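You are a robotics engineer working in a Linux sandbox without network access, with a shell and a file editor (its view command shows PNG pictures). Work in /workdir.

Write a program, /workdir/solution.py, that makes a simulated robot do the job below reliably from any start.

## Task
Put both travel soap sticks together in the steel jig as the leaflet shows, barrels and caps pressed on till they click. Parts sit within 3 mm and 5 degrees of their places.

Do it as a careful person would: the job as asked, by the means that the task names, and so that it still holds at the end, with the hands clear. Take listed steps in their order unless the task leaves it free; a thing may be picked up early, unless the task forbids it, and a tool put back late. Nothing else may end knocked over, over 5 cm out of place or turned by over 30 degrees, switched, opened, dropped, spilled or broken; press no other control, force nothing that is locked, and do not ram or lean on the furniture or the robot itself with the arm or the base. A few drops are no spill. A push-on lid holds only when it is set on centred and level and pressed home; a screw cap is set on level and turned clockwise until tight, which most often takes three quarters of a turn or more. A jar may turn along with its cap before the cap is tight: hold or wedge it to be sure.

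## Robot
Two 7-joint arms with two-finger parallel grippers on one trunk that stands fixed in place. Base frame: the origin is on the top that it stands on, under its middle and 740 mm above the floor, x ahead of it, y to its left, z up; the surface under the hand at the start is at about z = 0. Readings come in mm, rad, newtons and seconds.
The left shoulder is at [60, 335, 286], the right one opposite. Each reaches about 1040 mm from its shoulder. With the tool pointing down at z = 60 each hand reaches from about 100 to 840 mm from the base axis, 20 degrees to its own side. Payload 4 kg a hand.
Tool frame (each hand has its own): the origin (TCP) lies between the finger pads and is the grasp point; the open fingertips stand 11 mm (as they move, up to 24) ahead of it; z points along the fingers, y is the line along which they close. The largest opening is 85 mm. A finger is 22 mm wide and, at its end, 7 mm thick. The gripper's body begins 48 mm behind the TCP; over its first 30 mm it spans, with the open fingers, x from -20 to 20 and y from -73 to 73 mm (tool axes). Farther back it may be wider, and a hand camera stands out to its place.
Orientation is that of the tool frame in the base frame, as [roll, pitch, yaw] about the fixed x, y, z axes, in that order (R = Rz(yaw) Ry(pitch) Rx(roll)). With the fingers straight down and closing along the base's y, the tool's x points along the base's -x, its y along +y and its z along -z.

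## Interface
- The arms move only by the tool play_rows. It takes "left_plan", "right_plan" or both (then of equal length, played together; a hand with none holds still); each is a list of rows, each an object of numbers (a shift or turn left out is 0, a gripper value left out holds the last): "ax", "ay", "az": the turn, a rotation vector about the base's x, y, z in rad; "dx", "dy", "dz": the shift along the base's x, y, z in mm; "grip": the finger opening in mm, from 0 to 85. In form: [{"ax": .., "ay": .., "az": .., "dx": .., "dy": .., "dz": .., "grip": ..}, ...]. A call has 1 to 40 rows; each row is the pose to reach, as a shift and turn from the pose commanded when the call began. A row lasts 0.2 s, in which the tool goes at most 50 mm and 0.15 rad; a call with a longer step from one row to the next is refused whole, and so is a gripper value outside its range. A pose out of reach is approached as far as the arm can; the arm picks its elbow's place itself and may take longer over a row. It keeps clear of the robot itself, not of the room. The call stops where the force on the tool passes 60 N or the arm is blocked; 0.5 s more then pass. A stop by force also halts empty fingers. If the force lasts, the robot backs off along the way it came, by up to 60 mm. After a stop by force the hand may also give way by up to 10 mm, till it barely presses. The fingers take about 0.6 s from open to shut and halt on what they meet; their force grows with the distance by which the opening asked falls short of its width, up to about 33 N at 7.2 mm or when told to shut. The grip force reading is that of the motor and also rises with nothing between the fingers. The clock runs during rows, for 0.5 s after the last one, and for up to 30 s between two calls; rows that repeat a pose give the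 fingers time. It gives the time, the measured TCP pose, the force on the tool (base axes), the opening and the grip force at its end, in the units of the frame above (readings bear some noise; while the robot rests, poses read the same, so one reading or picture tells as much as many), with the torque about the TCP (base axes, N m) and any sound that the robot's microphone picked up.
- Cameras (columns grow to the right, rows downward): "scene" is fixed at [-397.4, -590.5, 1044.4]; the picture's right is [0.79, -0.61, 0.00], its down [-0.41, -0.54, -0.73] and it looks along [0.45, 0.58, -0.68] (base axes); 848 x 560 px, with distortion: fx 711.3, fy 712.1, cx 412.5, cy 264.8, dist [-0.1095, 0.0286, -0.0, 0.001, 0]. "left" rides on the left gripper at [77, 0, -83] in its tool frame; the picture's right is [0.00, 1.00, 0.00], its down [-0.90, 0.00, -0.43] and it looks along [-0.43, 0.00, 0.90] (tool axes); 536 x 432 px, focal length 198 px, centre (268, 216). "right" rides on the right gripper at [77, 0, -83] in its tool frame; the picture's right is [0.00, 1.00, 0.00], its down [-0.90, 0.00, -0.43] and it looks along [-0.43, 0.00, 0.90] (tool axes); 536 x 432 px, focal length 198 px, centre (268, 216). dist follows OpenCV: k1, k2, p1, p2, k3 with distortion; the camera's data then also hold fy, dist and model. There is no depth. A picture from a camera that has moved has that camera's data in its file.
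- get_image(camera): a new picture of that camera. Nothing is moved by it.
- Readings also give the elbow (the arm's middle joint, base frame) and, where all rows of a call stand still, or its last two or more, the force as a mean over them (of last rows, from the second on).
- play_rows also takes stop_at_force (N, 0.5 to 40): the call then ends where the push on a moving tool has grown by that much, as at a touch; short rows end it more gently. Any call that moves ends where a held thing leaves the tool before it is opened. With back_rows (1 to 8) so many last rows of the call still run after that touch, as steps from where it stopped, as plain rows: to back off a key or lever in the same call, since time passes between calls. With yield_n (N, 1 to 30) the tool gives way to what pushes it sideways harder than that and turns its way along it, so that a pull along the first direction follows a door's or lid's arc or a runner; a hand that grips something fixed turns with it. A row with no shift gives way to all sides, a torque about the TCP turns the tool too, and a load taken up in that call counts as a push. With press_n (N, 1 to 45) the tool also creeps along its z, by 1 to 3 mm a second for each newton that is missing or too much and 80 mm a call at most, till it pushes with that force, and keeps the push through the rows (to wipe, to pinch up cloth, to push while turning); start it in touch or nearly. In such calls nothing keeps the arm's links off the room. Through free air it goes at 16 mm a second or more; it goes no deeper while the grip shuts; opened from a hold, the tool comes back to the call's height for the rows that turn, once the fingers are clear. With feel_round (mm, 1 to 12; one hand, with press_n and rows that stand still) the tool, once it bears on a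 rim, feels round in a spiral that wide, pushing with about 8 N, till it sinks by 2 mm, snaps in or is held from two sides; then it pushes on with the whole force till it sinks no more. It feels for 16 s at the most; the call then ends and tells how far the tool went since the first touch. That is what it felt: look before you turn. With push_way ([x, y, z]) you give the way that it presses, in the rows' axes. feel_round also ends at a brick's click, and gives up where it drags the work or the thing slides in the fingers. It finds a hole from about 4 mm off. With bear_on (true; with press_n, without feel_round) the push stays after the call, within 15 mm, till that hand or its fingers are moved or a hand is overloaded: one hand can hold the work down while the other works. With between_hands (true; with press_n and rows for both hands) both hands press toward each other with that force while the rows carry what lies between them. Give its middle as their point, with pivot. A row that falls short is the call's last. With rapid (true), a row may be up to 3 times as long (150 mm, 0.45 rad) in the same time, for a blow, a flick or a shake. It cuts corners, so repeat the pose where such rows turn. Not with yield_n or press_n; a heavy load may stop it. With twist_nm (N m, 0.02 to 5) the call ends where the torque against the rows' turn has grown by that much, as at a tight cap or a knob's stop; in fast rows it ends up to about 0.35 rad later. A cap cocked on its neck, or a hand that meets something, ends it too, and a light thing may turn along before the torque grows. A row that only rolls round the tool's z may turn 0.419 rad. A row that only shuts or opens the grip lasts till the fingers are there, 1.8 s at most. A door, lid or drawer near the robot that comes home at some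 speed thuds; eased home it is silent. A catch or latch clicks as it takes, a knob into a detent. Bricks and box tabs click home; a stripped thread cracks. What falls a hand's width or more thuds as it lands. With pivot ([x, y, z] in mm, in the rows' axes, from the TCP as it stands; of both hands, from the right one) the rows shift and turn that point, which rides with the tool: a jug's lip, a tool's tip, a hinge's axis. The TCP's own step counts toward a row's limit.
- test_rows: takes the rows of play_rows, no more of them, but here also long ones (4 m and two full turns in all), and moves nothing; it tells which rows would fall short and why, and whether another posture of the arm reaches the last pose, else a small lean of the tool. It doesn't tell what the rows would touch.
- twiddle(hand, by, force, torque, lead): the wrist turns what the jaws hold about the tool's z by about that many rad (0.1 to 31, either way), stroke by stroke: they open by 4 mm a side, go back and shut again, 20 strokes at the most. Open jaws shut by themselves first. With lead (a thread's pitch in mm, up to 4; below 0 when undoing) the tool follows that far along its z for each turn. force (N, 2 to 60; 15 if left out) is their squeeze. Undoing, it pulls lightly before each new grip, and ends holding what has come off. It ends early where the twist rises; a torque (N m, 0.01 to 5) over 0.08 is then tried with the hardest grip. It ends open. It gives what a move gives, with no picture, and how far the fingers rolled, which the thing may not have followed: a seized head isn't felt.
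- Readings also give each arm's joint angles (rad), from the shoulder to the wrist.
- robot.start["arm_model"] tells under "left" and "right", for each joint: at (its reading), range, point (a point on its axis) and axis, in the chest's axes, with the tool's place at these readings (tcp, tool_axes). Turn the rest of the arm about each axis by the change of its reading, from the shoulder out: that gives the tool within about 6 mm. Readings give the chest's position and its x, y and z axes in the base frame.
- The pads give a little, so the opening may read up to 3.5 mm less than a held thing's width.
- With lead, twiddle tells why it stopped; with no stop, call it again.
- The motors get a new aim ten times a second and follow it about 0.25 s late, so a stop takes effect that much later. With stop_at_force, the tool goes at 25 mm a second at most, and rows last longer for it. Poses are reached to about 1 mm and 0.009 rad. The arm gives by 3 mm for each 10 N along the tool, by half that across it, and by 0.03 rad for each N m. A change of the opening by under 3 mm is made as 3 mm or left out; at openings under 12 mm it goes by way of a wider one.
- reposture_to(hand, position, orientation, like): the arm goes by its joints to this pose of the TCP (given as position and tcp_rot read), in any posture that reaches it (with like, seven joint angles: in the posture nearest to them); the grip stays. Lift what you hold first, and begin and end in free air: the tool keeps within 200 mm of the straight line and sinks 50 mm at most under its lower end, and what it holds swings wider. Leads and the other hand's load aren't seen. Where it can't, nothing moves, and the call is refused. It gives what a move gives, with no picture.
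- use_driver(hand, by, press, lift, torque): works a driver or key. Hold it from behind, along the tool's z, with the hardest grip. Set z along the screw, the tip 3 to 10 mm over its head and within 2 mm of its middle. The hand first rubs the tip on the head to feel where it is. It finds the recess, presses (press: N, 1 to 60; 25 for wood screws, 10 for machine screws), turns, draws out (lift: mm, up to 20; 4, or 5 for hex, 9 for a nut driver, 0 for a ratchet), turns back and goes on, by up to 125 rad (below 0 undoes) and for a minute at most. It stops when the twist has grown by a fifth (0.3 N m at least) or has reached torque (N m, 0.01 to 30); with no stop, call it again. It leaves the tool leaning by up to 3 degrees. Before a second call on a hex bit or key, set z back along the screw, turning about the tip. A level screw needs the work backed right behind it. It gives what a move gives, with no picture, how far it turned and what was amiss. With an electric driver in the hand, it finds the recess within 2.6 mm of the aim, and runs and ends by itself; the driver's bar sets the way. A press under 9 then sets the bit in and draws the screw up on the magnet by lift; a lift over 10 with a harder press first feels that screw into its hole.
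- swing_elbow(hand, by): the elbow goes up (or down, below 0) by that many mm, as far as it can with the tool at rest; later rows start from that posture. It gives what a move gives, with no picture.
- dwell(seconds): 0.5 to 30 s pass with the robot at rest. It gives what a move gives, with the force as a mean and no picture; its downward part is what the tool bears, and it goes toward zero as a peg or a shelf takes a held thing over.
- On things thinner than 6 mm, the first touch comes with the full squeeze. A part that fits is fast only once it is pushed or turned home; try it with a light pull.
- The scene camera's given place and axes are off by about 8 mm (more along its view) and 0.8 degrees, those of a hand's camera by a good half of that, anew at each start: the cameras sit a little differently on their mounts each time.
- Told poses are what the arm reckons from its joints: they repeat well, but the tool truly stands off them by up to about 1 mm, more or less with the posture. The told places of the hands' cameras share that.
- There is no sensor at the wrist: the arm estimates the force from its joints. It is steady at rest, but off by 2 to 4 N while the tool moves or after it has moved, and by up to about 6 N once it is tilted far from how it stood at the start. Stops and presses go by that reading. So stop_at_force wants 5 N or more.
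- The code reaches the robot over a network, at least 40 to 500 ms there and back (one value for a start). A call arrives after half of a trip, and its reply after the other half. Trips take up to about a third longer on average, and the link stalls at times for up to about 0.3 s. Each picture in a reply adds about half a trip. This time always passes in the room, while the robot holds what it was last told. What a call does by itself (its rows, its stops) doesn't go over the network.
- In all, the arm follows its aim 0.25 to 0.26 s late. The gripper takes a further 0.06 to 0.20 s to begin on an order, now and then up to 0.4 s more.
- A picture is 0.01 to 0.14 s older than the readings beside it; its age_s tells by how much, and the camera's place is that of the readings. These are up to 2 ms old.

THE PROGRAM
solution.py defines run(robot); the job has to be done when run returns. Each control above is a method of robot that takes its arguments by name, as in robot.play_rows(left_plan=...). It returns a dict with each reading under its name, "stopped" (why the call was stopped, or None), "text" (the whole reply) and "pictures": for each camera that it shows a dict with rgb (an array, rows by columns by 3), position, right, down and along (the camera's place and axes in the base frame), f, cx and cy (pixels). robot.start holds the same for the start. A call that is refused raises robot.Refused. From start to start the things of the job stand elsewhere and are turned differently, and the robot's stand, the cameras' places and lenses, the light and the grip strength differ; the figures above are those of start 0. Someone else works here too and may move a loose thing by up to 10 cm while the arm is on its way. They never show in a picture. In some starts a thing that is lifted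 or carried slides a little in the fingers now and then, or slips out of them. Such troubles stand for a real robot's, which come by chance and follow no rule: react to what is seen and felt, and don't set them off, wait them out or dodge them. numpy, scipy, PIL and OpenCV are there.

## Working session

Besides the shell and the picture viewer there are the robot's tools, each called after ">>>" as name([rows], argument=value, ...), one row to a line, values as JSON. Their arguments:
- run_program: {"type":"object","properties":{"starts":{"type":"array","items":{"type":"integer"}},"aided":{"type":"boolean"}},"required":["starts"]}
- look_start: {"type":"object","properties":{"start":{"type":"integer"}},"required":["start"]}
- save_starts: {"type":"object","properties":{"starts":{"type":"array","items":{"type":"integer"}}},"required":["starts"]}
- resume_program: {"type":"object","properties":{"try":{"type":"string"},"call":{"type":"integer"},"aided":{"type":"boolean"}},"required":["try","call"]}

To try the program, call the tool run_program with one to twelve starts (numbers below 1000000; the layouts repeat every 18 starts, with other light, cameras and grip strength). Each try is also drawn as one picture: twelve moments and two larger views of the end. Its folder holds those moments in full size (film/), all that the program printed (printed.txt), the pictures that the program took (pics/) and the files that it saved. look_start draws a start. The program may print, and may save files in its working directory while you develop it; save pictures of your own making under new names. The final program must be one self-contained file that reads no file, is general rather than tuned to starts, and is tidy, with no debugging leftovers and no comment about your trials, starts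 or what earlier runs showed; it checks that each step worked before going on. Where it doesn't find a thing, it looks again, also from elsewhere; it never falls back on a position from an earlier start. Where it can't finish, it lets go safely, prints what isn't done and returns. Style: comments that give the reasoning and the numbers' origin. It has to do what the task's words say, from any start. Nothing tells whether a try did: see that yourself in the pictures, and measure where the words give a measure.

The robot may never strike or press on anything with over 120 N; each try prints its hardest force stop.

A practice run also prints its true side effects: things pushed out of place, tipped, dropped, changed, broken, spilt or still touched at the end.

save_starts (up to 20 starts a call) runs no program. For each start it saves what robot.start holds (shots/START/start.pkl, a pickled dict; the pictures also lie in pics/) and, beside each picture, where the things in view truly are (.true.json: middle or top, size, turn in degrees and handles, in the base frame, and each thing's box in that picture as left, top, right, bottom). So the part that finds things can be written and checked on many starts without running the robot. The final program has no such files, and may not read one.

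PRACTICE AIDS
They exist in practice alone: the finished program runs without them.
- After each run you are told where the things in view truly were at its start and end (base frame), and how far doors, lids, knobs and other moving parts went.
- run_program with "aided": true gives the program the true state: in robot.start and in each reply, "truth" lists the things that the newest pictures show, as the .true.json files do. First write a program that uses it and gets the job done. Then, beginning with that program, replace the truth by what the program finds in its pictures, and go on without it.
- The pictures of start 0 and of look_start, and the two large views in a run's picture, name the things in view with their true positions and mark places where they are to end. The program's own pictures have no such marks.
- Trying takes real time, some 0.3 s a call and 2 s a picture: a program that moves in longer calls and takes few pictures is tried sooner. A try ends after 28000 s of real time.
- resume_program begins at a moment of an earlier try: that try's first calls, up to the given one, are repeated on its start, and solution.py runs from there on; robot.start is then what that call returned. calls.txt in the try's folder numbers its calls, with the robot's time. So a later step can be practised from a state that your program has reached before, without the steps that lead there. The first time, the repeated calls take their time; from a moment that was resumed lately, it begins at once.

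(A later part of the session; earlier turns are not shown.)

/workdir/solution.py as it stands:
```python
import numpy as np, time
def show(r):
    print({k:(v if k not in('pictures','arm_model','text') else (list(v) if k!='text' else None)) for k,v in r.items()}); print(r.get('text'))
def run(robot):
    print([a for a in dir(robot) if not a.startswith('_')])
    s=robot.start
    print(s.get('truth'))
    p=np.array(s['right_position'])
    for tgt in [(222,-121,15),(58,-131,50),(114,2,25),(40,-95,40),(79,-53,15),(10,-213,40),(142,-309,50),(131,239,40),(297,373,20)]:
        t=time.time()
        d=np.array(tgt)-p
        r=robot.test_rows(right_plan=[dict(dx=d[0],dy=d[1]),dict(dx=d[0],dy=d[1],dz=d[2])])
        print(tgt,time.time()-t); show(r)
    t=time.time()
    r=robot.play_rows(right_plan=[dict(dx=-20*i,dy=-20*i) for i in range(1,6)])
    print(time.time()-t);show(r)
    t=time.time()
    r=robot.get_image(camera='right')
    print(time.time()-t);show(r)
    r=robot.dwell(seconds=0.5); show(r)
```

```bash
cd /workdir; ls -R runs; cut -c1-700 runs/002_start0/printed.txt | grep -v '^left_\|^right_\|^chest' | head -60; cat runs/002_start0/calls.txt | cut -c1-200
```

```text
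runs:
002_start0

runs/002_start0:
calls.txt
film
film.png
pics
printed.txt
solution.py

runs/002_start0/film:
00_0s.png
01_0s.png
02_0s.png
03_0s.png
04_0s.png
05_0s.png
06_3s.png
07_3s.png
08_3s.png
09_3s.png
10_3s.png
11_3s.png

runs/002_start0/pics:
000_left.json
000_left.png
000_right.json
000_right.png
000_scene.json
000_scene.png
011_right.json
011_right.png
['Refused', 'start']
[{'name': 'steel jig', 'centre': [113.0, 115.0, 10.0], 'size': [200.0, 85.0, 20.0], 'yaw': 0.0, 'tilt': 0, 'foot_top_z': [0.0, 20.0]}, {'name': 'purple soap stick', 'centre': [236.0, 10.0, 35.0], 'size': [34.0, 34.0, 70.0], 'yaw': -55.0, 'tilt': 0, 'foot_top_z': [0.0, 70.0]}, {'name': 'green case foot', 'centre': [222.0, -121.0, 12.0], 'size': [35.0, 35.0, 23.0], 'yaw': 158.0, 'tilt': 0, 'foot_top_z': [0.0, 23.0]}, {'name': 'green soap stick', 'centre': [58.0, -131.0, 35.0], 'size': [24.0, 24.0, 70.0], 'yaw': 19.0, 'tilt': 0, 'foot_top_z': [0.0, 70.0]}, {'name': 'purple case barrel', 'centre': [131.0, 239.0, 30.0], 'size': [45.0, 45.0, 60.0], 'yaw': -101.0, 'tilt': 0, 'foot_top_z': [0.0, 60.
(222, -121, 15) 0.16672945022583008
{'stopped': None, 'text': None, 'every row is in reach': '', 'truth': [{'name': 'steel jig', 'centre': [113.0, 115.0, 10.0], 'size': [200.0, 85.0, 20.0], 'yaw': 0.0, 'tilt': 0, 'foot_top_z': [0.0, 20.0]}, {'name': 'purple soap stick', 'centre': [236.0, 10.0, 35.0], 'size': [34.0, 34.0, 70.0], 'yaw': -55.0, 'tilt': 0, 'foot_top_z': [0.0, 70.0]}, {'name': 'green case foot', 'centre': [222.0, -121.0, 12.0], 'size': [35.0, 35.0, 23.0], 'yaw': 158.0, 'tilt': 0, 'foot_top_z': [0.0, 23.0]}, {'name': 'green soap stick', 'centre': [58.0, -131.0, 35.0], 'size': [24.0, 24.0, 70.0], 'yaw': 19.0, 'tilt': 0, 'foot_top_z': [0.0, 70.0]}, {'name': 'purple case barrel', 'centre': [131.0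, 239.0, 30.0], 'size':
every row is in reach
(58, -131, 50) 0.2944755554199219
{'stopped': None, 'text': None, 'right hand would fall short': 'row 2 (row 2: joint 4 at its end (1 is at the shoulder); short by 56.0 mm and 0.0 rad; no clear posture reaches the last pose from here; it does with the tool turned by [-0.262, 0.0, 0.0] rad about the base axes)', 'truth': [{'name': 'steel jig', 'centre': [113.0, 115.0, 10.0], 'size': [200.0, 85.0, 20.0], 'yaw': 0.0, 'tilt': 0, 'foot_top_z': [0.0, 20.0]}, {'name': 'purple soap stick', 'centre': [236.0, 10.0, 35.0], 'size': [34.0, 34.0, 70.0], 'yaw': -55.0, 'tilt': 0, 'foot_top_z': [0.0, 70.0]}, {'name': 'green case foot', 'centre': [222.0, -121.0, 12.0], 'size': [35.0, 35.0, 23.0], 'yaw': 158.0, 'tilt': 0, 'foot_top_z': [0.0, 2
right hand would fall short: row 2 (row 2: joint 4 at its end (1 is at the shoulder); short by 56.0 mm and 0.0 rad; no clear posture reaches the last pose from here; it does with the tool turned by [-0.262, 0.0, 0.0] rad about the base axes)
(114, 2, 25) 0.08530402183532715
{'stopped': None, 'text': None, 'every row is in reach': '', 'truth': [{'name': 'steel jig', 'centre': [113.0, 115.0, 10.0], 'size': [200.0, 85.0, 20.0], 'yaw': 0.0, 'tilt': 0, 'foot_top_z': [0.0, 20.0]}, {'name': 'purple soap stick', 'centre': [236.0, 10.0, 35.0], 'size': [34.0, 34.0, 70.0], 'yaw': -55.0, 'tilt': 0, 'foot_top_z': [0.0, 70.0]}, {'name': 'green case foot', 'centre': [222.0, -121.0, 12.0], 'size': [35.0, 35.0, 23.0], 'yaw': 158.0, 'tilt': 0, 'foot_top_z': [0.0, 23.0]}, {'name': 'green soap stick', 'centre': [58.0, -131.0, 35.0], 'size': [24.0, 24.0, 70.0], 'yaw': 19.0, 'tilt': 0, 'foot_top_z': [0.0, 70.0]}, {'name': 'purple case barrel', 'centre': [131.0, 239.0, 30.0], 'size':
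every row is in reach
(40, -95, 40) 0.41780805587768555
{'stopped': None, 'text': None, 'right hand would fall short': "row 2 (row 2: the arm would meet the robot's body; short by 18.0 mm and 0.0 rad; no clear posture reaches the last pose from here)", 'truth': [{'name': 'steel jig', 'centre': [113.0, 115.0, 10.0], 'size': [200.0, 85.0, 20.0], 'yaw': 0.0, 'tilt': 0, 'foot_top_z': [0.0, 20.0]}, {'name': 'purple soap stick', 'centre': [236.0, 10.0, 35.0], 'size': [34.0, 34.0, 70.0], 'yaw': -55.0, 'tilt': 0, 'foot_top_z': [0.0, 70.0]}, {'name': 'green case foot', 'centre': [222.0, -121.0, 12.0], 'size': [35.0, 35.0, 23.0], 'yaw': 158.0, 'tilt': 0, 'foot_top_z': [0.0, 23.0]}, {'name': 'green soap stick', 'centre': [58.0, -131.0, 35.0], 'size': [24.0,
right hand would fall short: row 2 (row 2: the arm would meet the robot's body; short by 18.0 mm and 0.0 rad; no clear posture reaches the last pose from here)
(79, -53, 15) 0.08791470527648926
{'stopped': None, 'text': None, 'every row is in reach': '', 'truth': [{'name': 'steel jig', 'centre': [113.0, 115.0, 10.0], 'size': [200.0, 85.0, 20.0], 'yaw': 0.0, 'tilt': 0, 'foot_top_z': [0.0, 20.0]}, {'name': 'purple soap stick', 'centre': [236.0, 10.0, 35.0], 'size': [34.0, 34.0, 70.0], 'yaw': -55.0, 'tilt': 0, 'foot_top_z': [0.0, 70.0]}, {'name': 'green case foot', 'centre': [222.0, -121.0, 12.0], 'size': [35.0, 35.0, 23.0], 'yaw': 158.0, 'tilt': 0, 'foot_top_z': [0.0, 23.0]}, {'name': 'green soap stick', 'centre': [58.0, -131.0, 35.0], 'size': [24.0, 24.0, 70.0], 'yaw': 19.0, 'tilt': 0, 'foot_top_z': [0.0, 70.0]}, {'name': 'purple case barrel', 'centre': [131.0, 239.0, 30.0], 'size':
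every row is in reach
(10, -213, 40) 0.28881049156188965
{'stopped': None, 'text': None, 'right hand would fall short': 'row 2 (row 2: joint 4 at its end (1 is at the shoulder); short by 139.0 mm and 0.0 rad; no clear posture reaches the last pose from here; it does with the tool turned by [-0.524, 0.0, 0.0] rad about the base axes)', 'truth': [{'name': 'steel jig', 'centre': [113.0, 115.0, 10.0], 'size': [200.0, 85.0, 20.0], 'yaw': 0.0, 'tilt': 0, 'foot_top_z': [0.0, 20.0]}, {'name': 'purple soap stick', 'centre': [236.0, 10.0, 35.0], 'size': [34.0, 34.0, 70.0], 'yaw': -55.0, 'tilt': 0, 'foot_top_z': [0.0, 70.0]}, {'name': 'green case foot', 'centre': [222.0, -121.0, 12.0], 'size': [35.0, 35.0, 23.0], 'yaw': 158.0, 'tilt': 0, 'foot_top_z': [0.0, 
right hand would fall short: row 2 (row 2: joint 4 at its end (1 is at the shoulder); short by 139.0 mm and 0.0 rad; no clear posture reaches the last pose from here; it does with the tool turned by [-0.524, 0.0, 0.0] rad about the base axes)
(142, -309, 50) 0.4031972885131836
{'stopped': None, 'text': None, 'right hand would fall short': "row 1, 2 (row 1: the arm would meet the robot's body; short by 31.0 mm and 0.0 rad; no clear posture reaches the last pose from here; it does with the tool turned by [-0.367, 0.367, 0.0] rad about the base axes)", 'truth': [{'name': 'steel jig', 'centre': [113.0, 115.0, 10.0], 'size': [200.0, 85.0, 20.0], 'yaw': 0.0, 'tilt': 0, 'foot_top_z': [0.0, 20.0]}, {'name': 'purple soap stick', 'centre': [236.0, 10.0, 35.0], 'size': [34.0, 34.0, 70.0], 'yaw': -55.0, 'tilt': 0, 'foot_top_z': [0.0, 70.0]}, {'name': 'green case foot', 'centre': [222.0, -121.0, 12.0], 'size': [35.0, 35.0, 23.0], 'yaw': 158.0, 'tilt': 0, 'foot_top_z': [0.0, 23
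right hand would fall short: row 1, 2 (row 1: the arm would meet the robot's body; short by 31.0 mm and 0.0 rad; no clear posture reaches the last pose from here; it does with the tool turned by [-0.367, 0.367, 0.0] rad about the base axes)
(131, 239, 40) 0.42650818824768066
{'stopped': None, 'text': None, 'right hand would fall short': 'row 2 (row 2: the arm would meet the other arm; short by 160.0 mm and 0.0 rad; no clear posture reaches the last pose from here; it does with the tool turned by [0.0, 0.262, 0.0] rad about the base axes)', 'truth': [{'name': 'steel jig', 'centre': [113.0, 115.0, 10.0], 'size': [200.0, 85.0, 20.0], 'yaw': 0.0, 'tilt': 0, 'foot_top_z': [0.0, 20.0]}, {'name': 'purple soap stick', 'centre': [236.0, 10.0, 35.0], 'size': [34.0, 34.0, 70.0], 'yaw': -55.0, 'tilt': 0, 'foot_top_z': [0.0, 70.0]}, {'name': 'green case foot', 'centre': [222.0, -121.0, 12.0], 'size': [35.0, 35.0, 23.0], 'yaw': 158.0, 'tilt': 0, 'foot_top_z': [0.0, 23.0]}, {'
right hand would fall short: row 2 (row 2: the arm would meet the other arm; short by 160.0 mm and 0.0 rad; no clear posture reaches the last pose from here; it does with the tool turned by [0.0, 0.262, 0.0] rad about the base axes)
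(297, 373, 20) 0.7578737735748291
{'stopped': None, 'text': None, 'right hand would fall short': 'row 1, 2 (row 1: the arm would meet the other arm; short by 94.0 mm and 0.0 rad; no clear posture reaches the last pose from here; it does with the tool turned by [0.262, 0.0, 0.0] rad about the base axes)', 'truth': [{'name': 'steel jig', 'centre': [113.0, 115.0, 10.0], 'size': [200.0, 85.0, 20.0], 'yaw': 0.0, 'tilt': 0, 'foot_top_z': [0.0, 20.0]}, {'name': 'purple soap stick', 'centre': [236.0, 10.0, 35.0], 'size': [34.0, 34.0, 70.0], 'yaw': -55.0, 'tilt': 0, 'foot_top_z': [0.0, 70.0]}, {'name': 'green case foot', 'centre': [222.0, -121.0, 12.0], 'size': [35.0, 35.0, 23.0], 'yaw': 158.0, 'tilt': 0, 'foot_top_z': [0.0, 23.0]}, 
right hand would fall short: row 1, 2 (row 1: the arm would meet the other arm; short by 94.0 mm and 0.0 rad; no clear posture reaches the last pose from here; it does with the tool turned by [0.262, 0.0, 0.0] rad about the base axes)
0.8543086051940918
{'stopped': None, 'text': None, 'time_s': 2.1, 'left_position': [495.1, 539.5, 298.8], 'left_tcp_rot': [-3.14, 0.0, 3.14], 'left_contact_force': [0.4, -0.3, 0.2], 'left_moment': [0.04, 0.05, 0.0], 'left_gripper_width': 85.1, 'left_grip_force': 0.2, 'left_joint angles': [0.017, 0.49, 0.777, 1.356, -0.34, 1.429, -2.395], 'left_elbow': [261.9, 334.1, 655.1], 'right_position': [275.4, -94.8, 256.6], 'right_tcp_rot': [3.14, 0.002, 3.14], 'right_contact_force': [-0.1, 0.1, -1.2], 'right_moment': [-0.03, 0.08, -0.14], 'right_gripper_width': 85.1, 'right_grip_force': 0.0, 'right_joint angles': [0.78, 0.087, -0.049, 1.943, 0.005, 1.11, 2.309], 'right_elbow': [89.0, -307.9, 705.0], "right joints allow
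time_s: 2.1
right joints allow a turn about the tool's z of: [5.411, -0.698]
0.4895336627960205
{'stopped': None, 'text': None, 'taken': '', 'truth': [{'name': 'steel jig', 'centre': [113.0, 115.0, 10.0], 'size': [200.0, 85.0, 20.0], 'yaw': 0.0, 'tilt': 0, 'foot_top_z': [0.0, 20.0]}, {'name': 'purple soap stick', 'centre': [236.0, 10.0, 35.0], 'size': [34.0, 34.0, 70.0], 'yaw': -55.0, 'tilt': 0, 'foot_top_z': [0.0, 70.0]}, {'name': 'green case foot', 'centre': [222.0, -121.0, 12.0], 'size': [35.0, 35.0, 23.0], 'yaw': 158.0, 'tilt': 0, 'foot_top_z': [0.0, 23.0]}, {'name': 'green soap stick', 'centre': [58.0, -131.0, 35.0], 'size': [24.0, 24.0, 70.0], 'yaw': 19.0, 'tilt': 0, 'foot_top_z': [0.0, 70.0]}, {'name': 'purple case barrel', 'centre': [131.0, 239.0, 30.0], 'size': [45.0, 45.0, 60
taken
{'stopped': None, 'text': None, 'time_s': 3.2, 'left_position': [495.1, 539.5, 298.9], 'left_tcp_rot': [3.141, 0.0, 3.14], 'left_contact_force': [0.4, -0.3, 0.2], 'left_mean force': [0.35, -0.26, 0.2], 'left_moment': [0.03, 0.05, 0.0], 'left_gripper_width': 85.1, 'left_grip_force': 0.0, 'left_joint angles': [0.019, 0.49, 0.777, 1.356, -0.34, 1.429, -2.395], 'left_elbow': [262.0, 333.1, 655.1], 'right_position': [275.6, -94.2, 256.5], 'right_tcp_rot': [3.141, 0.0, 3.141], 'right_contact_force': [0.0, 0.1, -1.3], 'right_mean force': [0.09, 0.12, -1.4], 'right_moment': [-0.02, 0.07, -0.15], 'right_gripper_width': 85.1, 'right_grip_force': 0.1, 'right_joint angles': [0.782, 0.091, -0.049, 1.937,
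time_s: 3.2
1 0.1 s test_rows
2 0.1 s test_rows
3 0.1 s test_rows
4 0.2 s test_rows
5 0.2 s test_rows
6 0.3 s test_rows
7 0.3 s test_rows
8 0.4 s test_rows
9 0.4 s test_rows
10 2.1 s play_rows
11 2.1 s get_image
12 3.2 s dwell
```

```bash
cd /workdir; mkdir -p dev; cat > dev/base.py <<'E'
import numpy as np, time, pickle
from scipy.spatial.transform import Rotation as Rot
def R_of(h,t=0.0):
    """heading h of the camera side; t>0 leans the wrist away from the camera side"""
    c,s=np.cos(h),np.sin(h)
    R0=np.array([[c,s,0],[s,-c,0],[0,0,-1.]])
    return R0@Rot.from_rotvec([0,t,0]).as_matrix()
class Bot:
    def __init__(s,robot):
        s.r=robot; s.last=robot.start; s.log=[]
    def pose(s,h):
        return np.array(s.last[h+'_position']),Rot.from_euler('xyz',s.last[h+'_tcp_rot']).as_matrix()
    def row(s,h,p,R,grip=None):
        p0,R0=s.pose(h); d=np.array(p)-p0; a=Rot.from_matrix(R@R0.T).as_rotvec()
        r=dict(dx=d[0],dy=d[1],dz=d[2],ax=a[0],ay=a[1],az=a[2])
        if grip is not None: r['grip']=grip
        return {k:float(v) for k,v in r.items()}
    def play(s,h,rows,**k):
        s.last=s.r.play_rows(**{h+'_plan':rows},**k); return s.last
    def move(s,h,p,R=None,grip=None,step=40,**k):
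        p0,R0=s.pose(h); p=np.array(p,float)
        if R is None:R=R0
        a=Rot.from_matrix(R@R0.T).as_rotvec()
        n=int(max(1,np.ceil(np.linalg.norm(p-p0)/step),np.ceil(np.linalg.norm(a)/.14)))
        rows=[s.row(h,p0+(p-p0)*i/n,Rot.from_rotvec(a*i/n).as_matrix()@R0,grip) for i in range(1,n+1)]
        r=s.play(h,rows,**k)
        return r
    def extra(s):
        return [l for l in s.last['text'].split('\n') if not l.startswith(('left_','right_','chest','time_s')) and 'joints allow' not in l]
    def say(s,h,tag=''):
        r=s.last
        print(tag,r['time_s'],r[h+'_position'],r[h+'_tcp_rot'],'F',r[h+'_contact_force'],'M',r[h+'_moment'],'w',r[h+'_gripper_width'],r[h+'_grip_force'],'q',r[h+'_joint angles'],r['stopped'],s.extra())
    def pic(s,h,tag=''):
        r=s.r.get_image(camera=h); p=r['pictures'][h]
        s.log.append(dict(cam=h,tag=tag,pic=p,truth=r.get('truth'),state={k:v for k,v in s.last.items() if k not in('pictures','truth','text')}))
        s.truth={t['name']:t for t in r.get('truth',[])}
        return p
    def save(s):
        pickle.dump(s.log,open('log.pkl','wb'))
E
cat dev/base.py > solution.py; cat >> solution.py <<'E'
def run(robot):
    b=Bot(robot)
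    for h,sg in(('left',1),('right',-1)):
        p,R=b.pose(h); b.move(h,[p[0],p[1],380],R)
    for h,sg in(('left',1),('right',-1)):
        b.last=robot.reposture_to(hand=h,position=[330,sg*600,380],orientation=list(Rot.from_matrix(R_of(sg*.78)).as_euler('xyz')),like=[-.78,0.1,0,1.5,0,1.5,0]); b.say(h,'park')
    b.pic('scene')
    for h,sg in(('left',1),('right',-1)):
        for p,hd,t in [((330,sg*250,330),0,0),((180,sg*130,300),0,.4),((230,sg*50,280),-sg*1.57,.3),((260,sg*120,280),-sg*3.1,0.),((260,sg*120,280),-sg*3.1,.45),((330,sg*300,280),-sg*2.4,.45),((330,sg*450,380),-sg*.5,0),((330,sg*600,380),sg*.78,0)]:
            b.move(h,p,R_of(hd,t)); b.say(h); b.pic(h)
    b.save()
E
```

```text
(no output)
```

>>> run_program(starts=[2], aided=true)

```text
start 2: the program ran to its end; ended at 61 s after 37 calls; force stops 0; side effects: none; picture: runs/003_start2/film.png
truly, at the start (base frame, mm): steel jig middle [171.0, -33.0, 10.0], turned -70.0 degrees; purple case foot middle [163.0, 237.0, 12.0], turned 87.0 degrees; purple soap stick middle [292.0, -11.0, 35.0], turned -50.0 degrees; green case foot middle [90.0, 116.0, 12.0], turned 6.0 degrees; green soap stick middle [142.0, -309.0, 35.0], turned -7.0 degrees; purple case barrel middle [40.0, -95.0, 30.0], turned -11.0 degrees; purple case cap middle [170.0, -218.0, 20.0], turned 13.0 degrees; green case barrel middle [257.0, 193.0, 30.0], turned 58.0 degrees; green case cap middle [318.0, 268.0, 20.0], turned -123.0 degrees; soap stick leaflet middle [445.0, -36.0, 133.0], turned -94.0 degrees
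truly, at the end (base frame, mm): steel jig middle [171.0, -33.0, 10.0], turned -70.0 degrees; purple case foot middle [163.0, 237.0, 12.0], turned 87.0 degrees; purple soap stick middle [292.0, -11.0, 35.0], turned -50.0 degrees; green case foot middle [90.0, 116.0, 12.0], turned 6.0 degrees; green soap stick middle [142.0, -309.0, 35.0], turned -7.0 degrees; purple case barrel middle [40.0, -95.0, 30.0], turned -11.0 degrees; purple case cap middle [170.0, -218.0, 20.0], turned 13.0 degrees; green case barrel middle [257.0, 193.0, 30.0], turned 58.0 degrees; green case cap middle [318.0, 268.0, 20.0], turned -123.0 degrees
1, 1.36, -0.251] None []
 23.0 [179.9, 130.7, 299.9] [-3.142, -0.406, -0.002] F [-1.5, 2.6, -1.1] M [-0.11, -0.17, -0.1] w 85.3 0.1 q [-0.154, -0.689, -0.853, 2.14, -0.279, 1.161, -0.586] None []
 26.2 [230.5, 49.8, 280.6] [3.14, -0.295, -1.568] F [-0.9, 1.2, -0.4] M [-0.25, 0.11, 0.3] w 85.3 0.0 q [0.424, -0.07, -0.377, 2.058, -0.284, 0.953, 0.906] None []
 29.4 [260.6, 120.3, 279.9] [-3.136, -0.002, -3.101] F [0.0, 1.8, -0.1] M [-0.26, -0.13, 0.05] w 85.3 0.0 q [0.443, 0.003, -0.354, 1.95, -0.003, 1.185, 2.304] None []
 31.0 [259.1, 120.1, 279.6] [3.138, -0.447, -3.1] F [-0.4, 2.1, -0.2] M [-0.2, -0.08, 0.2] w 85.3 0.1 q [0.323, 0.272, -0.288, 1.747, -0.188, 1.494, 2.534] None []
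 33.1 [329.9, 300.4, 280.0] [-3.14, -0.449, -2.395] F [0.2, 1.6, 0.9] M [-0.11, 0.0, 0.31] w 85.3 0.0 q [-0.15, 0.216, 0.023, 1.808, -0.244, 1.504, 2.634] None []
 36.8 [330.4, 449.1, 380.7] [3.133, -0.005, -0.504] F [-0.2, 1.0, 0.3] M [-0.15, -0.12, -0.04] w 85.3 0.1 q [-0.244, -0.047, 0.175, 1.669, -0.002, 1.524, 0.923] None []
 39.6 [330.0, 601.0, 379.0] [-3.14, 0.004, 0.78] F [-1.2, 0.4, 1.2] M [0.09, -0.31, 0.07] w 85.3 0.1 q [-0.45, 0.166, 0.417, 1.456, -0.065, 1.539, 0.086] None []
 42.3 [330.2, -249.6, 329.9] [3.14, 0.003, 0.0] F [-0.5, -1.4, -0.5] M [0.14, 0.0, 0.13] w 85.3 0.0 q [-0.195, -0.051, -0.449, 1.829, -0.023, 1.363, -0.248] None []
 44.1 [180.0, -130.5, 299.8] [3.141, -0.41, 0.0] F [-0.1, -1.1, 0.5] M [0.16, 0.13, 0.21] w 85.3 0.0 q [-0.145, -0.684, -0.857, 2.14, -0.272, 1.155, -0.602] None []
 47.3 [230.1, -49.4, 279.8] [-3.138, -0.293, 1.569] F [-1.0, -1.7, 0.1] M [0.18, -0.14, 0.13] w 85.3 0.1 q [0.435, -0.066, -0.37, 2.058, -0.281, 0.953, 0.904] None []
 50.5 [259.8, -120.3, 280.7] [3.14, 0.002, 3.105] F [-0.7, -1.4, -0.1] M [0.13, 0.03, 0.15] w 85.3 0.0 q [0.454, 0.002, -0.349, 1.948, 0.002, 1.189, 2.3] None []
 52.1 [260.2, -120.2, 279.9] [3.14, -0.449, 3.1] F [1.5, 0.1, 1.2] M [-0.06, 0.2, -0.06] w 85.3 0.0 q [0.328, 0.272, -0.278, 1.747, -0.194, 1.496, 2.541] None []
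 54.7 [330.1, -299.3, 280.5] [-3.14, -0.452, 2.398] F [1.5, 0.0, -0.2] M [-0.02, 0.39, 0.11] w 85.3 0.0 q [-0.14, 0.22, 0.03, 1.803, -0.244, 1.51, 2.634] None []
 58.3 [330.1, -450.0, 379.8] [-3.136, -0.002, 0.494] F [-0.3, -2.6, -1.6] M [0.3, 0.06, 0.08] w 85.3 0.2 q [-0.236, -0.049, 0.18, 1.672, 0.003, 1.518, 0.909] None []
 61.1 [329.9, -600.5, 380.7] [3.138, 0.005, -0.776] F [0.0, -0.9, -1.9] M [0.18, 0.11, -0.03] w 85.3 0.2 q [-0.443, 0.166, 0.422, 1.45, -0.063, 1.543, 0.086] None []
```

>>> save_starts(starts=[18,19,23,24,36,41,1000,5003])

```text
shots/18: start.pkl, pics/000_scene.true.json, pics/000_right.true.json, pics/000_left.true.json
shots/19: start.pkl, pics/000_scene.true.json, pics/000_right.true.json, pics/000_left.true.json
shots/23: start.pkl, pics/000_scene.true.json, pics/000_right.true.json, pics/000_left.true.json
shots/24: start.pkl, pics/000_scene.true.json, pics/000_right.true.json, pics/000_left.true.json
shots/36: start.pkl, pics/000_scene.true.json, pics/000_right.true.json, pics/000_left.true.json
shots/41: start.pkl, pics/000_scene.true.json, pics/000_right.true.json, pics/000_left.true.json
shots/1000: start.pkl, pics/000_scene.true.json, pics/000_right.true.json, pics/000_left.true.json
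shots/5003: start.pkl, pics/000_scene.true.json, pics/000_right.true.json, pics/000_left.true.json
```

```bash
cd /workdir; head -3 runs/003_start2/printed.txt; ls runs/003_start2 runs/003_start2/pics | tr '\n' ' '; cat > dev/mont.py <<'E'
import sys
from PIL import Image
def mont(fs,out,cols=3,k=1):
    ims=[Image.open(f) if isinstance(f,str) else Image.fromarray(f) for f in fs]
    w=max(i.width for i in ims);h=max(i.height for i in ims)
    im=Image.new('RGB',(w*cols,h*((len(ims)+cols-1)//cols)))
    for i,c in enumerate(ims): im.paste(c,((i%cols)*w,(i//cols)*h))
    if k!=1: im=im.resize((int(im.width*k),int(im.height*k)),Image.LANCZOS)
    im.save(out)
if __name__=='__main__': mont(sys.argv[2:],'/workdir/v.png',int(sys.argv[1]))
E
python3 dev/mont.py 3 $(ls runs/003_start2/pics/*left.png | sed -n 2,7p) $(ls runs/003_start2/pics/*right.png | sed -n 2,7p)
python3 -c "
import json,pickle
for s in [0,18,36,1,19,5,23,41,6,24,10,1000,17,5003]:
    T={}
    for c in ['scene','left','right']:
        for t in json.load(open(f'shots/{s}/pics/000_{c}.true.json'))['things']: T[t['name']]=t
    d=pickle.load(open(f'shots/{s}/start.pkl','rb'))
    p=d['pictures']
    print(s,d['right_position'],p['scene']['position'],[p['left'].get(k) for k in ('f','cx','cy','dist')],[(T[n]['centre'][:2],T[n]['yaw']) for n in ('steel jig','green case barrel','purple soap stick') if n in T])
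"
```

```text
park 10.3 [329.8, 600.0, 380.2] [3.141, 0.0, 0.782] F [0.1, 0.9, -0.5] M [0.11, 0.13, 0.04] w 85.3 0.1 q [-0.724, 0.159, 0.079, 1.449, -0.012, 1.534, 0.021] None []
park 18.3 [329.8, -600.4, 379.8] [-3.142, 0.0, -0.782] F [1.1, -2.1, -1.1] M [0.3, 0.42, 0.0] w 85.3 0.0 q [-0.728, 0.161, 0.077, 1.447, -0.012, 1.534, 0.023] None []
 21.2 [329.9, 249.4, 329.5] [-3.14, 0.001, 0.001] F [-0.4, 2.0, -0.4] M [-0.17, 0.16, 0.12] w 85.3 0.1 q [-0.192, -0.052, -0.447, 1.833, -0.021, 1.36, -0.251] None []
runs/003_start2: calls.txt film film.png log.pkl pics printed.txt solution.py  runs/003_start2/pics: 000_left.json 000_left.png 000_right.json 000_right.png 000_scene.json 000_scene.png 007_scene.json 007_scene.png 009_left.json 009_left.png 011_left.json 011_left.png 014_left.json 014_left.png 016_left.json 016_left.png 018_left.json 018_left.png 021_left.json 021_left.png 023_left.json 023_left.png 026_left.json 026_left.png 028_right.json 028_right.png 030_right.json 030_right.png 033_right.json 033_right.png 035_right.json 035_right.png 037_right.json 037_right.png 040_right.json 040_right.png 042_right.json 042_right.png 045_right.json 045_right.png 0 [376.2, 5.5, 256.5] [-397.4 -590.5 1044.4] [198.0, 268.0, 216.0, None] [([113.0, 115.0], 0.0), ([305.0, 100.0], 22.0), ([236.0, 10.0], -55.0)]
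18 [375.8, 21.0, 255.3] [-659.7 -676.3 1357.1] [198.0, 268.0, 216.0, None] [([113.0, 115.0], 0.0), ([305.0, 100.0], 22.0), ([236.0, 10.0], -55.0)]
36 [371.9, 61.6, 305.2] [-277.5 -319.   829.2] [198.0, 268.0, 216.0, None] [([113.0, 115.0], 0.0), ([305.0, 100.0], 22.0), ([236.0, 10.0], -55.0)]
1 [367.9, -78.9, 343.6] [-264.6  492.5  845.3] [198.0, 268.0, 216.0, None] [([65.0, 173.0], -177.0), ([10.0, -213.0], 173.0), ([225.0, 230.0], 85.0)]
19 [453.3, -75.3, 341.7] [-283.9  722.5 1042.4] [198.0, 268.0, 216.0, None] [([65.0, 173.0], -177.0), ([10.0, -213.0], 173.0), ([225.0, 230.0], 85.0)]
5 [381.8, -256.7, 346.5] [484.8 -69.7 986.2] [198.0, 268.0, 216.0, None] [([102.0, 50.0], 90.0), ([252.0, -110.0], 74.0), ([208.0, -315.0], 125.0)]
23 [535.2, -455.0, 241.3] [ 352.6  -79.8 1088.8] [198.0, 268.0, 216.0, None] [([102.0, 50.0], 90.0), ([252.0, -110.0], 74.0), ([208.0, -315.0], 125.0)]
41 [450.9, -303.4, 320.5] [678.9 663.2 329.6] [198.0, 268.0, 216.0, None] [([102.0, 50.0], 90.0), ([252.0, -110.0], 74.0), ([208.0, -315.0], 125.0)]
6 [455.9, -296.5, 260.8] [606.9 534.6 672.6] [198.0, 268.0, 216.0, None] [([205.0, -38.0], 39.0), ([271.0, -254.0], -70.0), ([229.0, -174.0], -71.0)]
24 [462.7, -285.8, 301.9] [608.3 545.9 682. ] [198.0, 268.0, 216.0, None] [([205.0, -38.0], 39.0), ([271.0, -254.0], -70.0), ([229.0, -174.0], -71.0)]
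10 [479.3, -256.0, 307.4] [-191.3  473.2  748.8] [198.0, 268.0, 216.0, None] [([330.0, -20.0], 88.0), ([252.0, 158.0], -112.0), ([168.0, 130.0], -78.0)]
1000 [469.7, -273.0, 323.7] [-386.4  551.1 1084.5] [198.0, 268.0, 216.0, None] [([330.0, -20.0], 88.0), ([252.0, 158.0], -112.0), ([168.0, 130.0], -78.0)]
17 [447.2, -109.4, 279.8] [-239.6 -351.5  817.2] [198.0, 268.0, 216.0, None] [([328.0, -58.0], -91.0), ([151.0, -62.0], -65.0), ([88.0, 250.0], 82.0)]
5003 [452.9, -80.4, 245.1] [-197.4 -314.1  849. ] [198.0, 268.0, 216.0, None] [([328.0, -58.0], -91.0), ([151.0, -62.0], -65.0), ([88.0, 250.0], 82.0)]
```

View /workdir/v.png

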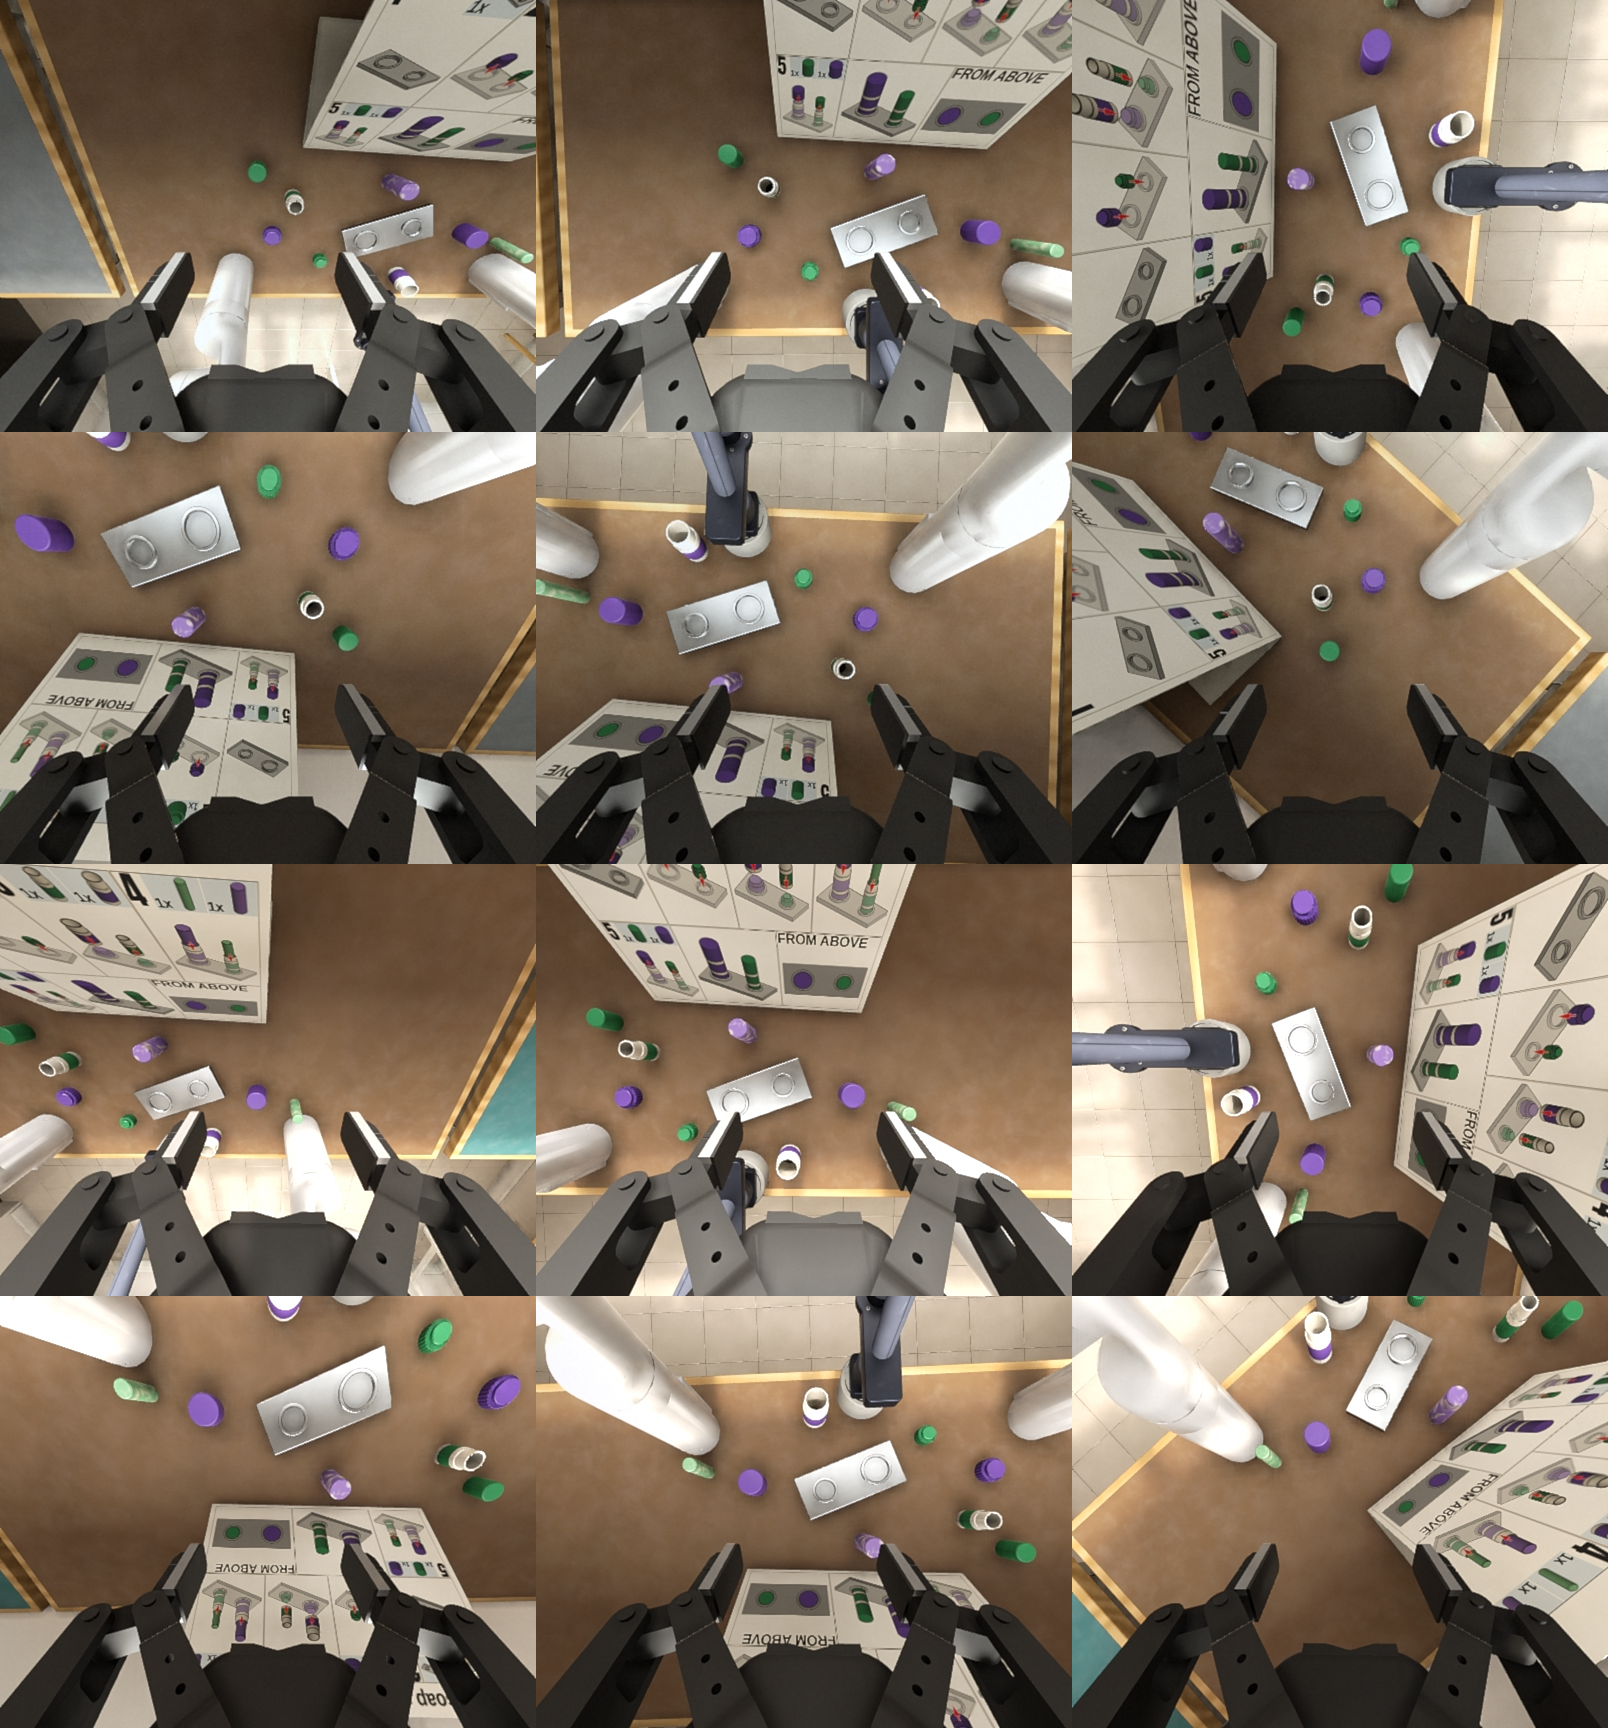

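```bash
cd /workdir; cat >> dev/base.py <<'E'
def park(b):
    for h,sg in(('left',1),('right',-1)):
        p,R=b.pose(h); b.move(h,[p[0],p[1],380],R)
    for h,sg in(('left',1),('right',-1)):
        b.last=b.r.reposture_to(hand=h,position=[330,sg*600,380],orientation=list(Rot.from_matrix(R_of(sg*.78)).as_euler('xyz')),like=[-.78,0.1,0,1.5,0,1.5,0])
E
cat dev/base.py > solution.py; cat >> solution.py <<'E'
def run(robot):
    b=Bot(robot); park(b); h='right'
    def go(p,hd,t=0,tag=None,g=None):
        b.move(h,p,R_of(hd,t),grip=g)
        if b.last['stopped']: b.say(h,'STOP')
        if tag is not None:
            b.last=robot.dwell(seconds=.6); b.pic(h,tag)
    go((300,-200,330),0,0,'s')
    go((200,-60,280),0,.4,'s')
    go((260,-60,260),1.57,.4,'s')
    go((280,0,260),3.0,.4,'s')
    go((300,-60,200),1.57,.3,'s')
    # jig
    go((328,-58,130),1.57,.45,'jig')
    go((327,-108,50),1.57,0,'jig')
    go((329,-8,50),1.57,0,'jig')
    go((327,-100,50),1.57,.7,'jig')
    go((329,0,50),1.57,.7,'jig')
    go((329,-8,60),1.57,-.5,'jig')
    go((329,-100,60),1.57,-.5,'jig')
    go((329,-8,150),1.57,0)
    for n,(x,y),z,hd in [('gfoot',(226,-18),35,0.3),('gbarrel',(151,-62),60,0),('gstick',(182,51),70,0),('pbarrel',(208,119),60,0),('gcap',(239,286),40,0.5),('pfoot',(51,123),35,.8)]:
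        go((max(x,130),y,150),hd,0,n)
        go((x,y,z+40),hd,0,n)
        go((x,y,z),hd,0,n)
        if n!='pfoot':
            go((x,y,z+5),hd,-.6,n)
            go((x,y,z+5),hd,0)
        go((x,y,z+60),hd,0)
        go((max(x,130),y,150),hd,0)
    go((280,-200,150),1.0,0)
    for g in (85,70,60,45,35,24,0):
        go((280,-200,150),1.0,0,'g%d'%g,g)
    b.save()
E
```

```text
(no output)
```

>>> run_program(starts=[17], aided=true)

```text
start 17: the program ran to its end; ended at 171 s after 149 calls; force stops 0; side effects: none; picture: runs/005_start17/film.png
truly, at the start (base frame, mm): steel jig middle [328.0, -58.0, 10.0], turned -91.0 degrees; purple case foot middle [51.0, 123.0, 12.0], turned 75.0 degrees; purple soap stick middle [88.0, 250.0, 35.0], turned 82.0 degrees; green case foot middle [226.0, -18.0, 12.0], turned -56.0 degrees; green soap stick middle [182.0, 51.0, 35.0], turned 51.0 degrees; purple case barrel middle [208.0, 119.0, 30.0], turned -1.0 degrees; purple case cap middle [124.0, -164.0, 20.0], turned 149.0 degrees; green case barrel middle [151.0, -62.0, 30.0], turned -65.0 degrees; green case cap middle [239.0, 286.0, 20.0], turned 146.0 degrees; soap stick leaflet middle [498.0, 6.0, 133.0], turned -94.0 degrees
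truly, at the end (base frame, mm): steel jig middle [328.0, -58.0, 10.0], turned -91.0 degrees; purple case foot middle [51.0, 123.0, 12.0], turned 75.0 degrees; purple soap stick middle [88.0, 250.0, 35.0], turned 82.0 degrees; green case foot middle [226.0, -18.0, 12.0], turned -56.0 degrees; green soap stick middle [182.0, 51.0, 35.0], turned 51.0 degrees; purple case barrel middle [208.0, 119.0, 30.0], turned -1.0 degrees; purple case cap middle [124.0, -164.0, 20.0], turned 149.0 degrees; green case barrel middle [151.0, -62.0, 30.0], turned -65.0 degrees; green case cap middle [239.0, 286.0, 20.0], turned 146.0 degrees; soap stick leaflet middle [498.0, 6.0, 133.0], turned -94.0 degrees
```

```bash
cd /workdir; cat > dev/t.py <<'E'
import pickle,sys,numpy as np,cv2
sys.path.insert(0,'dev');from mont import mont
L=pickle.load(open('runs/005_start17/log.pkl','rb'))
print([(i,l['tag']) for i,l in enumerate(L)])
def proj(p,X):
    d=np.array(X)-p['position'];return p['cx']+p['f']*d@p['right']/(d@p['along']),p['cy']+p['f']*d@p['down']/(d@p['along'])
P=dict(gfoot=(226,-18,12),gbarrel=(151,-62,35),gstick=(182,51,40),pbarrel=(208,119,35),gcap=(239,286,20),pfoot=(51,123,12))
ims=[]
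for i,X in [(8,(327,-108,15)),(9,(329,-8,15)),(10,(329,-8,15)),(6,(327,-108,15))]+[(i,P[L[i]['tag']]) for i in (14,15,18,19,23,27,31,34)]:
    u,v=proj(L[i]['pic'],X);k=3.4
    ims.append(cv2.warpAffine(L[i]['pic']['rgb'],np.array([[k,0,210-k*u],[0,k,210-k*v]]),(420,420),flags=cv2.INTER_CUBIC))
mont(ims,'v.png',4)
E
python3 dev/t.py
```

```text
[(0, 's'), (1, 's'), (2, 's'), (3, 's'), (4, 's'), (5, 'jig'), (6, 'jig'), (7, 'jig'), (8, 'jig'), (9, 'jig'), (10, 'jig'), (11, 'jig'), (12, 'gfoot'), (13, 'gfoot'), (14, 'gfoot'), (15, 'gfoot'), (16, 'gbarrel'), (17, 'gbarrel'), (18, 'gbarrel'), (19, 'gbarrel'), (20, 'gstick'), (21, 'gstick'), (22, 'gstick'), (23, 'gstick'), (24, 'pbarrel'), (25, 'pbarrel'), (26, 'pbarrel'), (27, 'pbarrel'), (28, 'gcap'), (29, 'gcap'), (30, 'gcap'), (31, 'gcap'), (32, 'pfoot'), (33, 'pfoot'), (34, 'pfoot'), (35, 'g85'), (36, 'g70'), (37, 'g60'), (38, 'g45'), (39, 'g35'), (40, 'g24'), (41, 'g0')]
```

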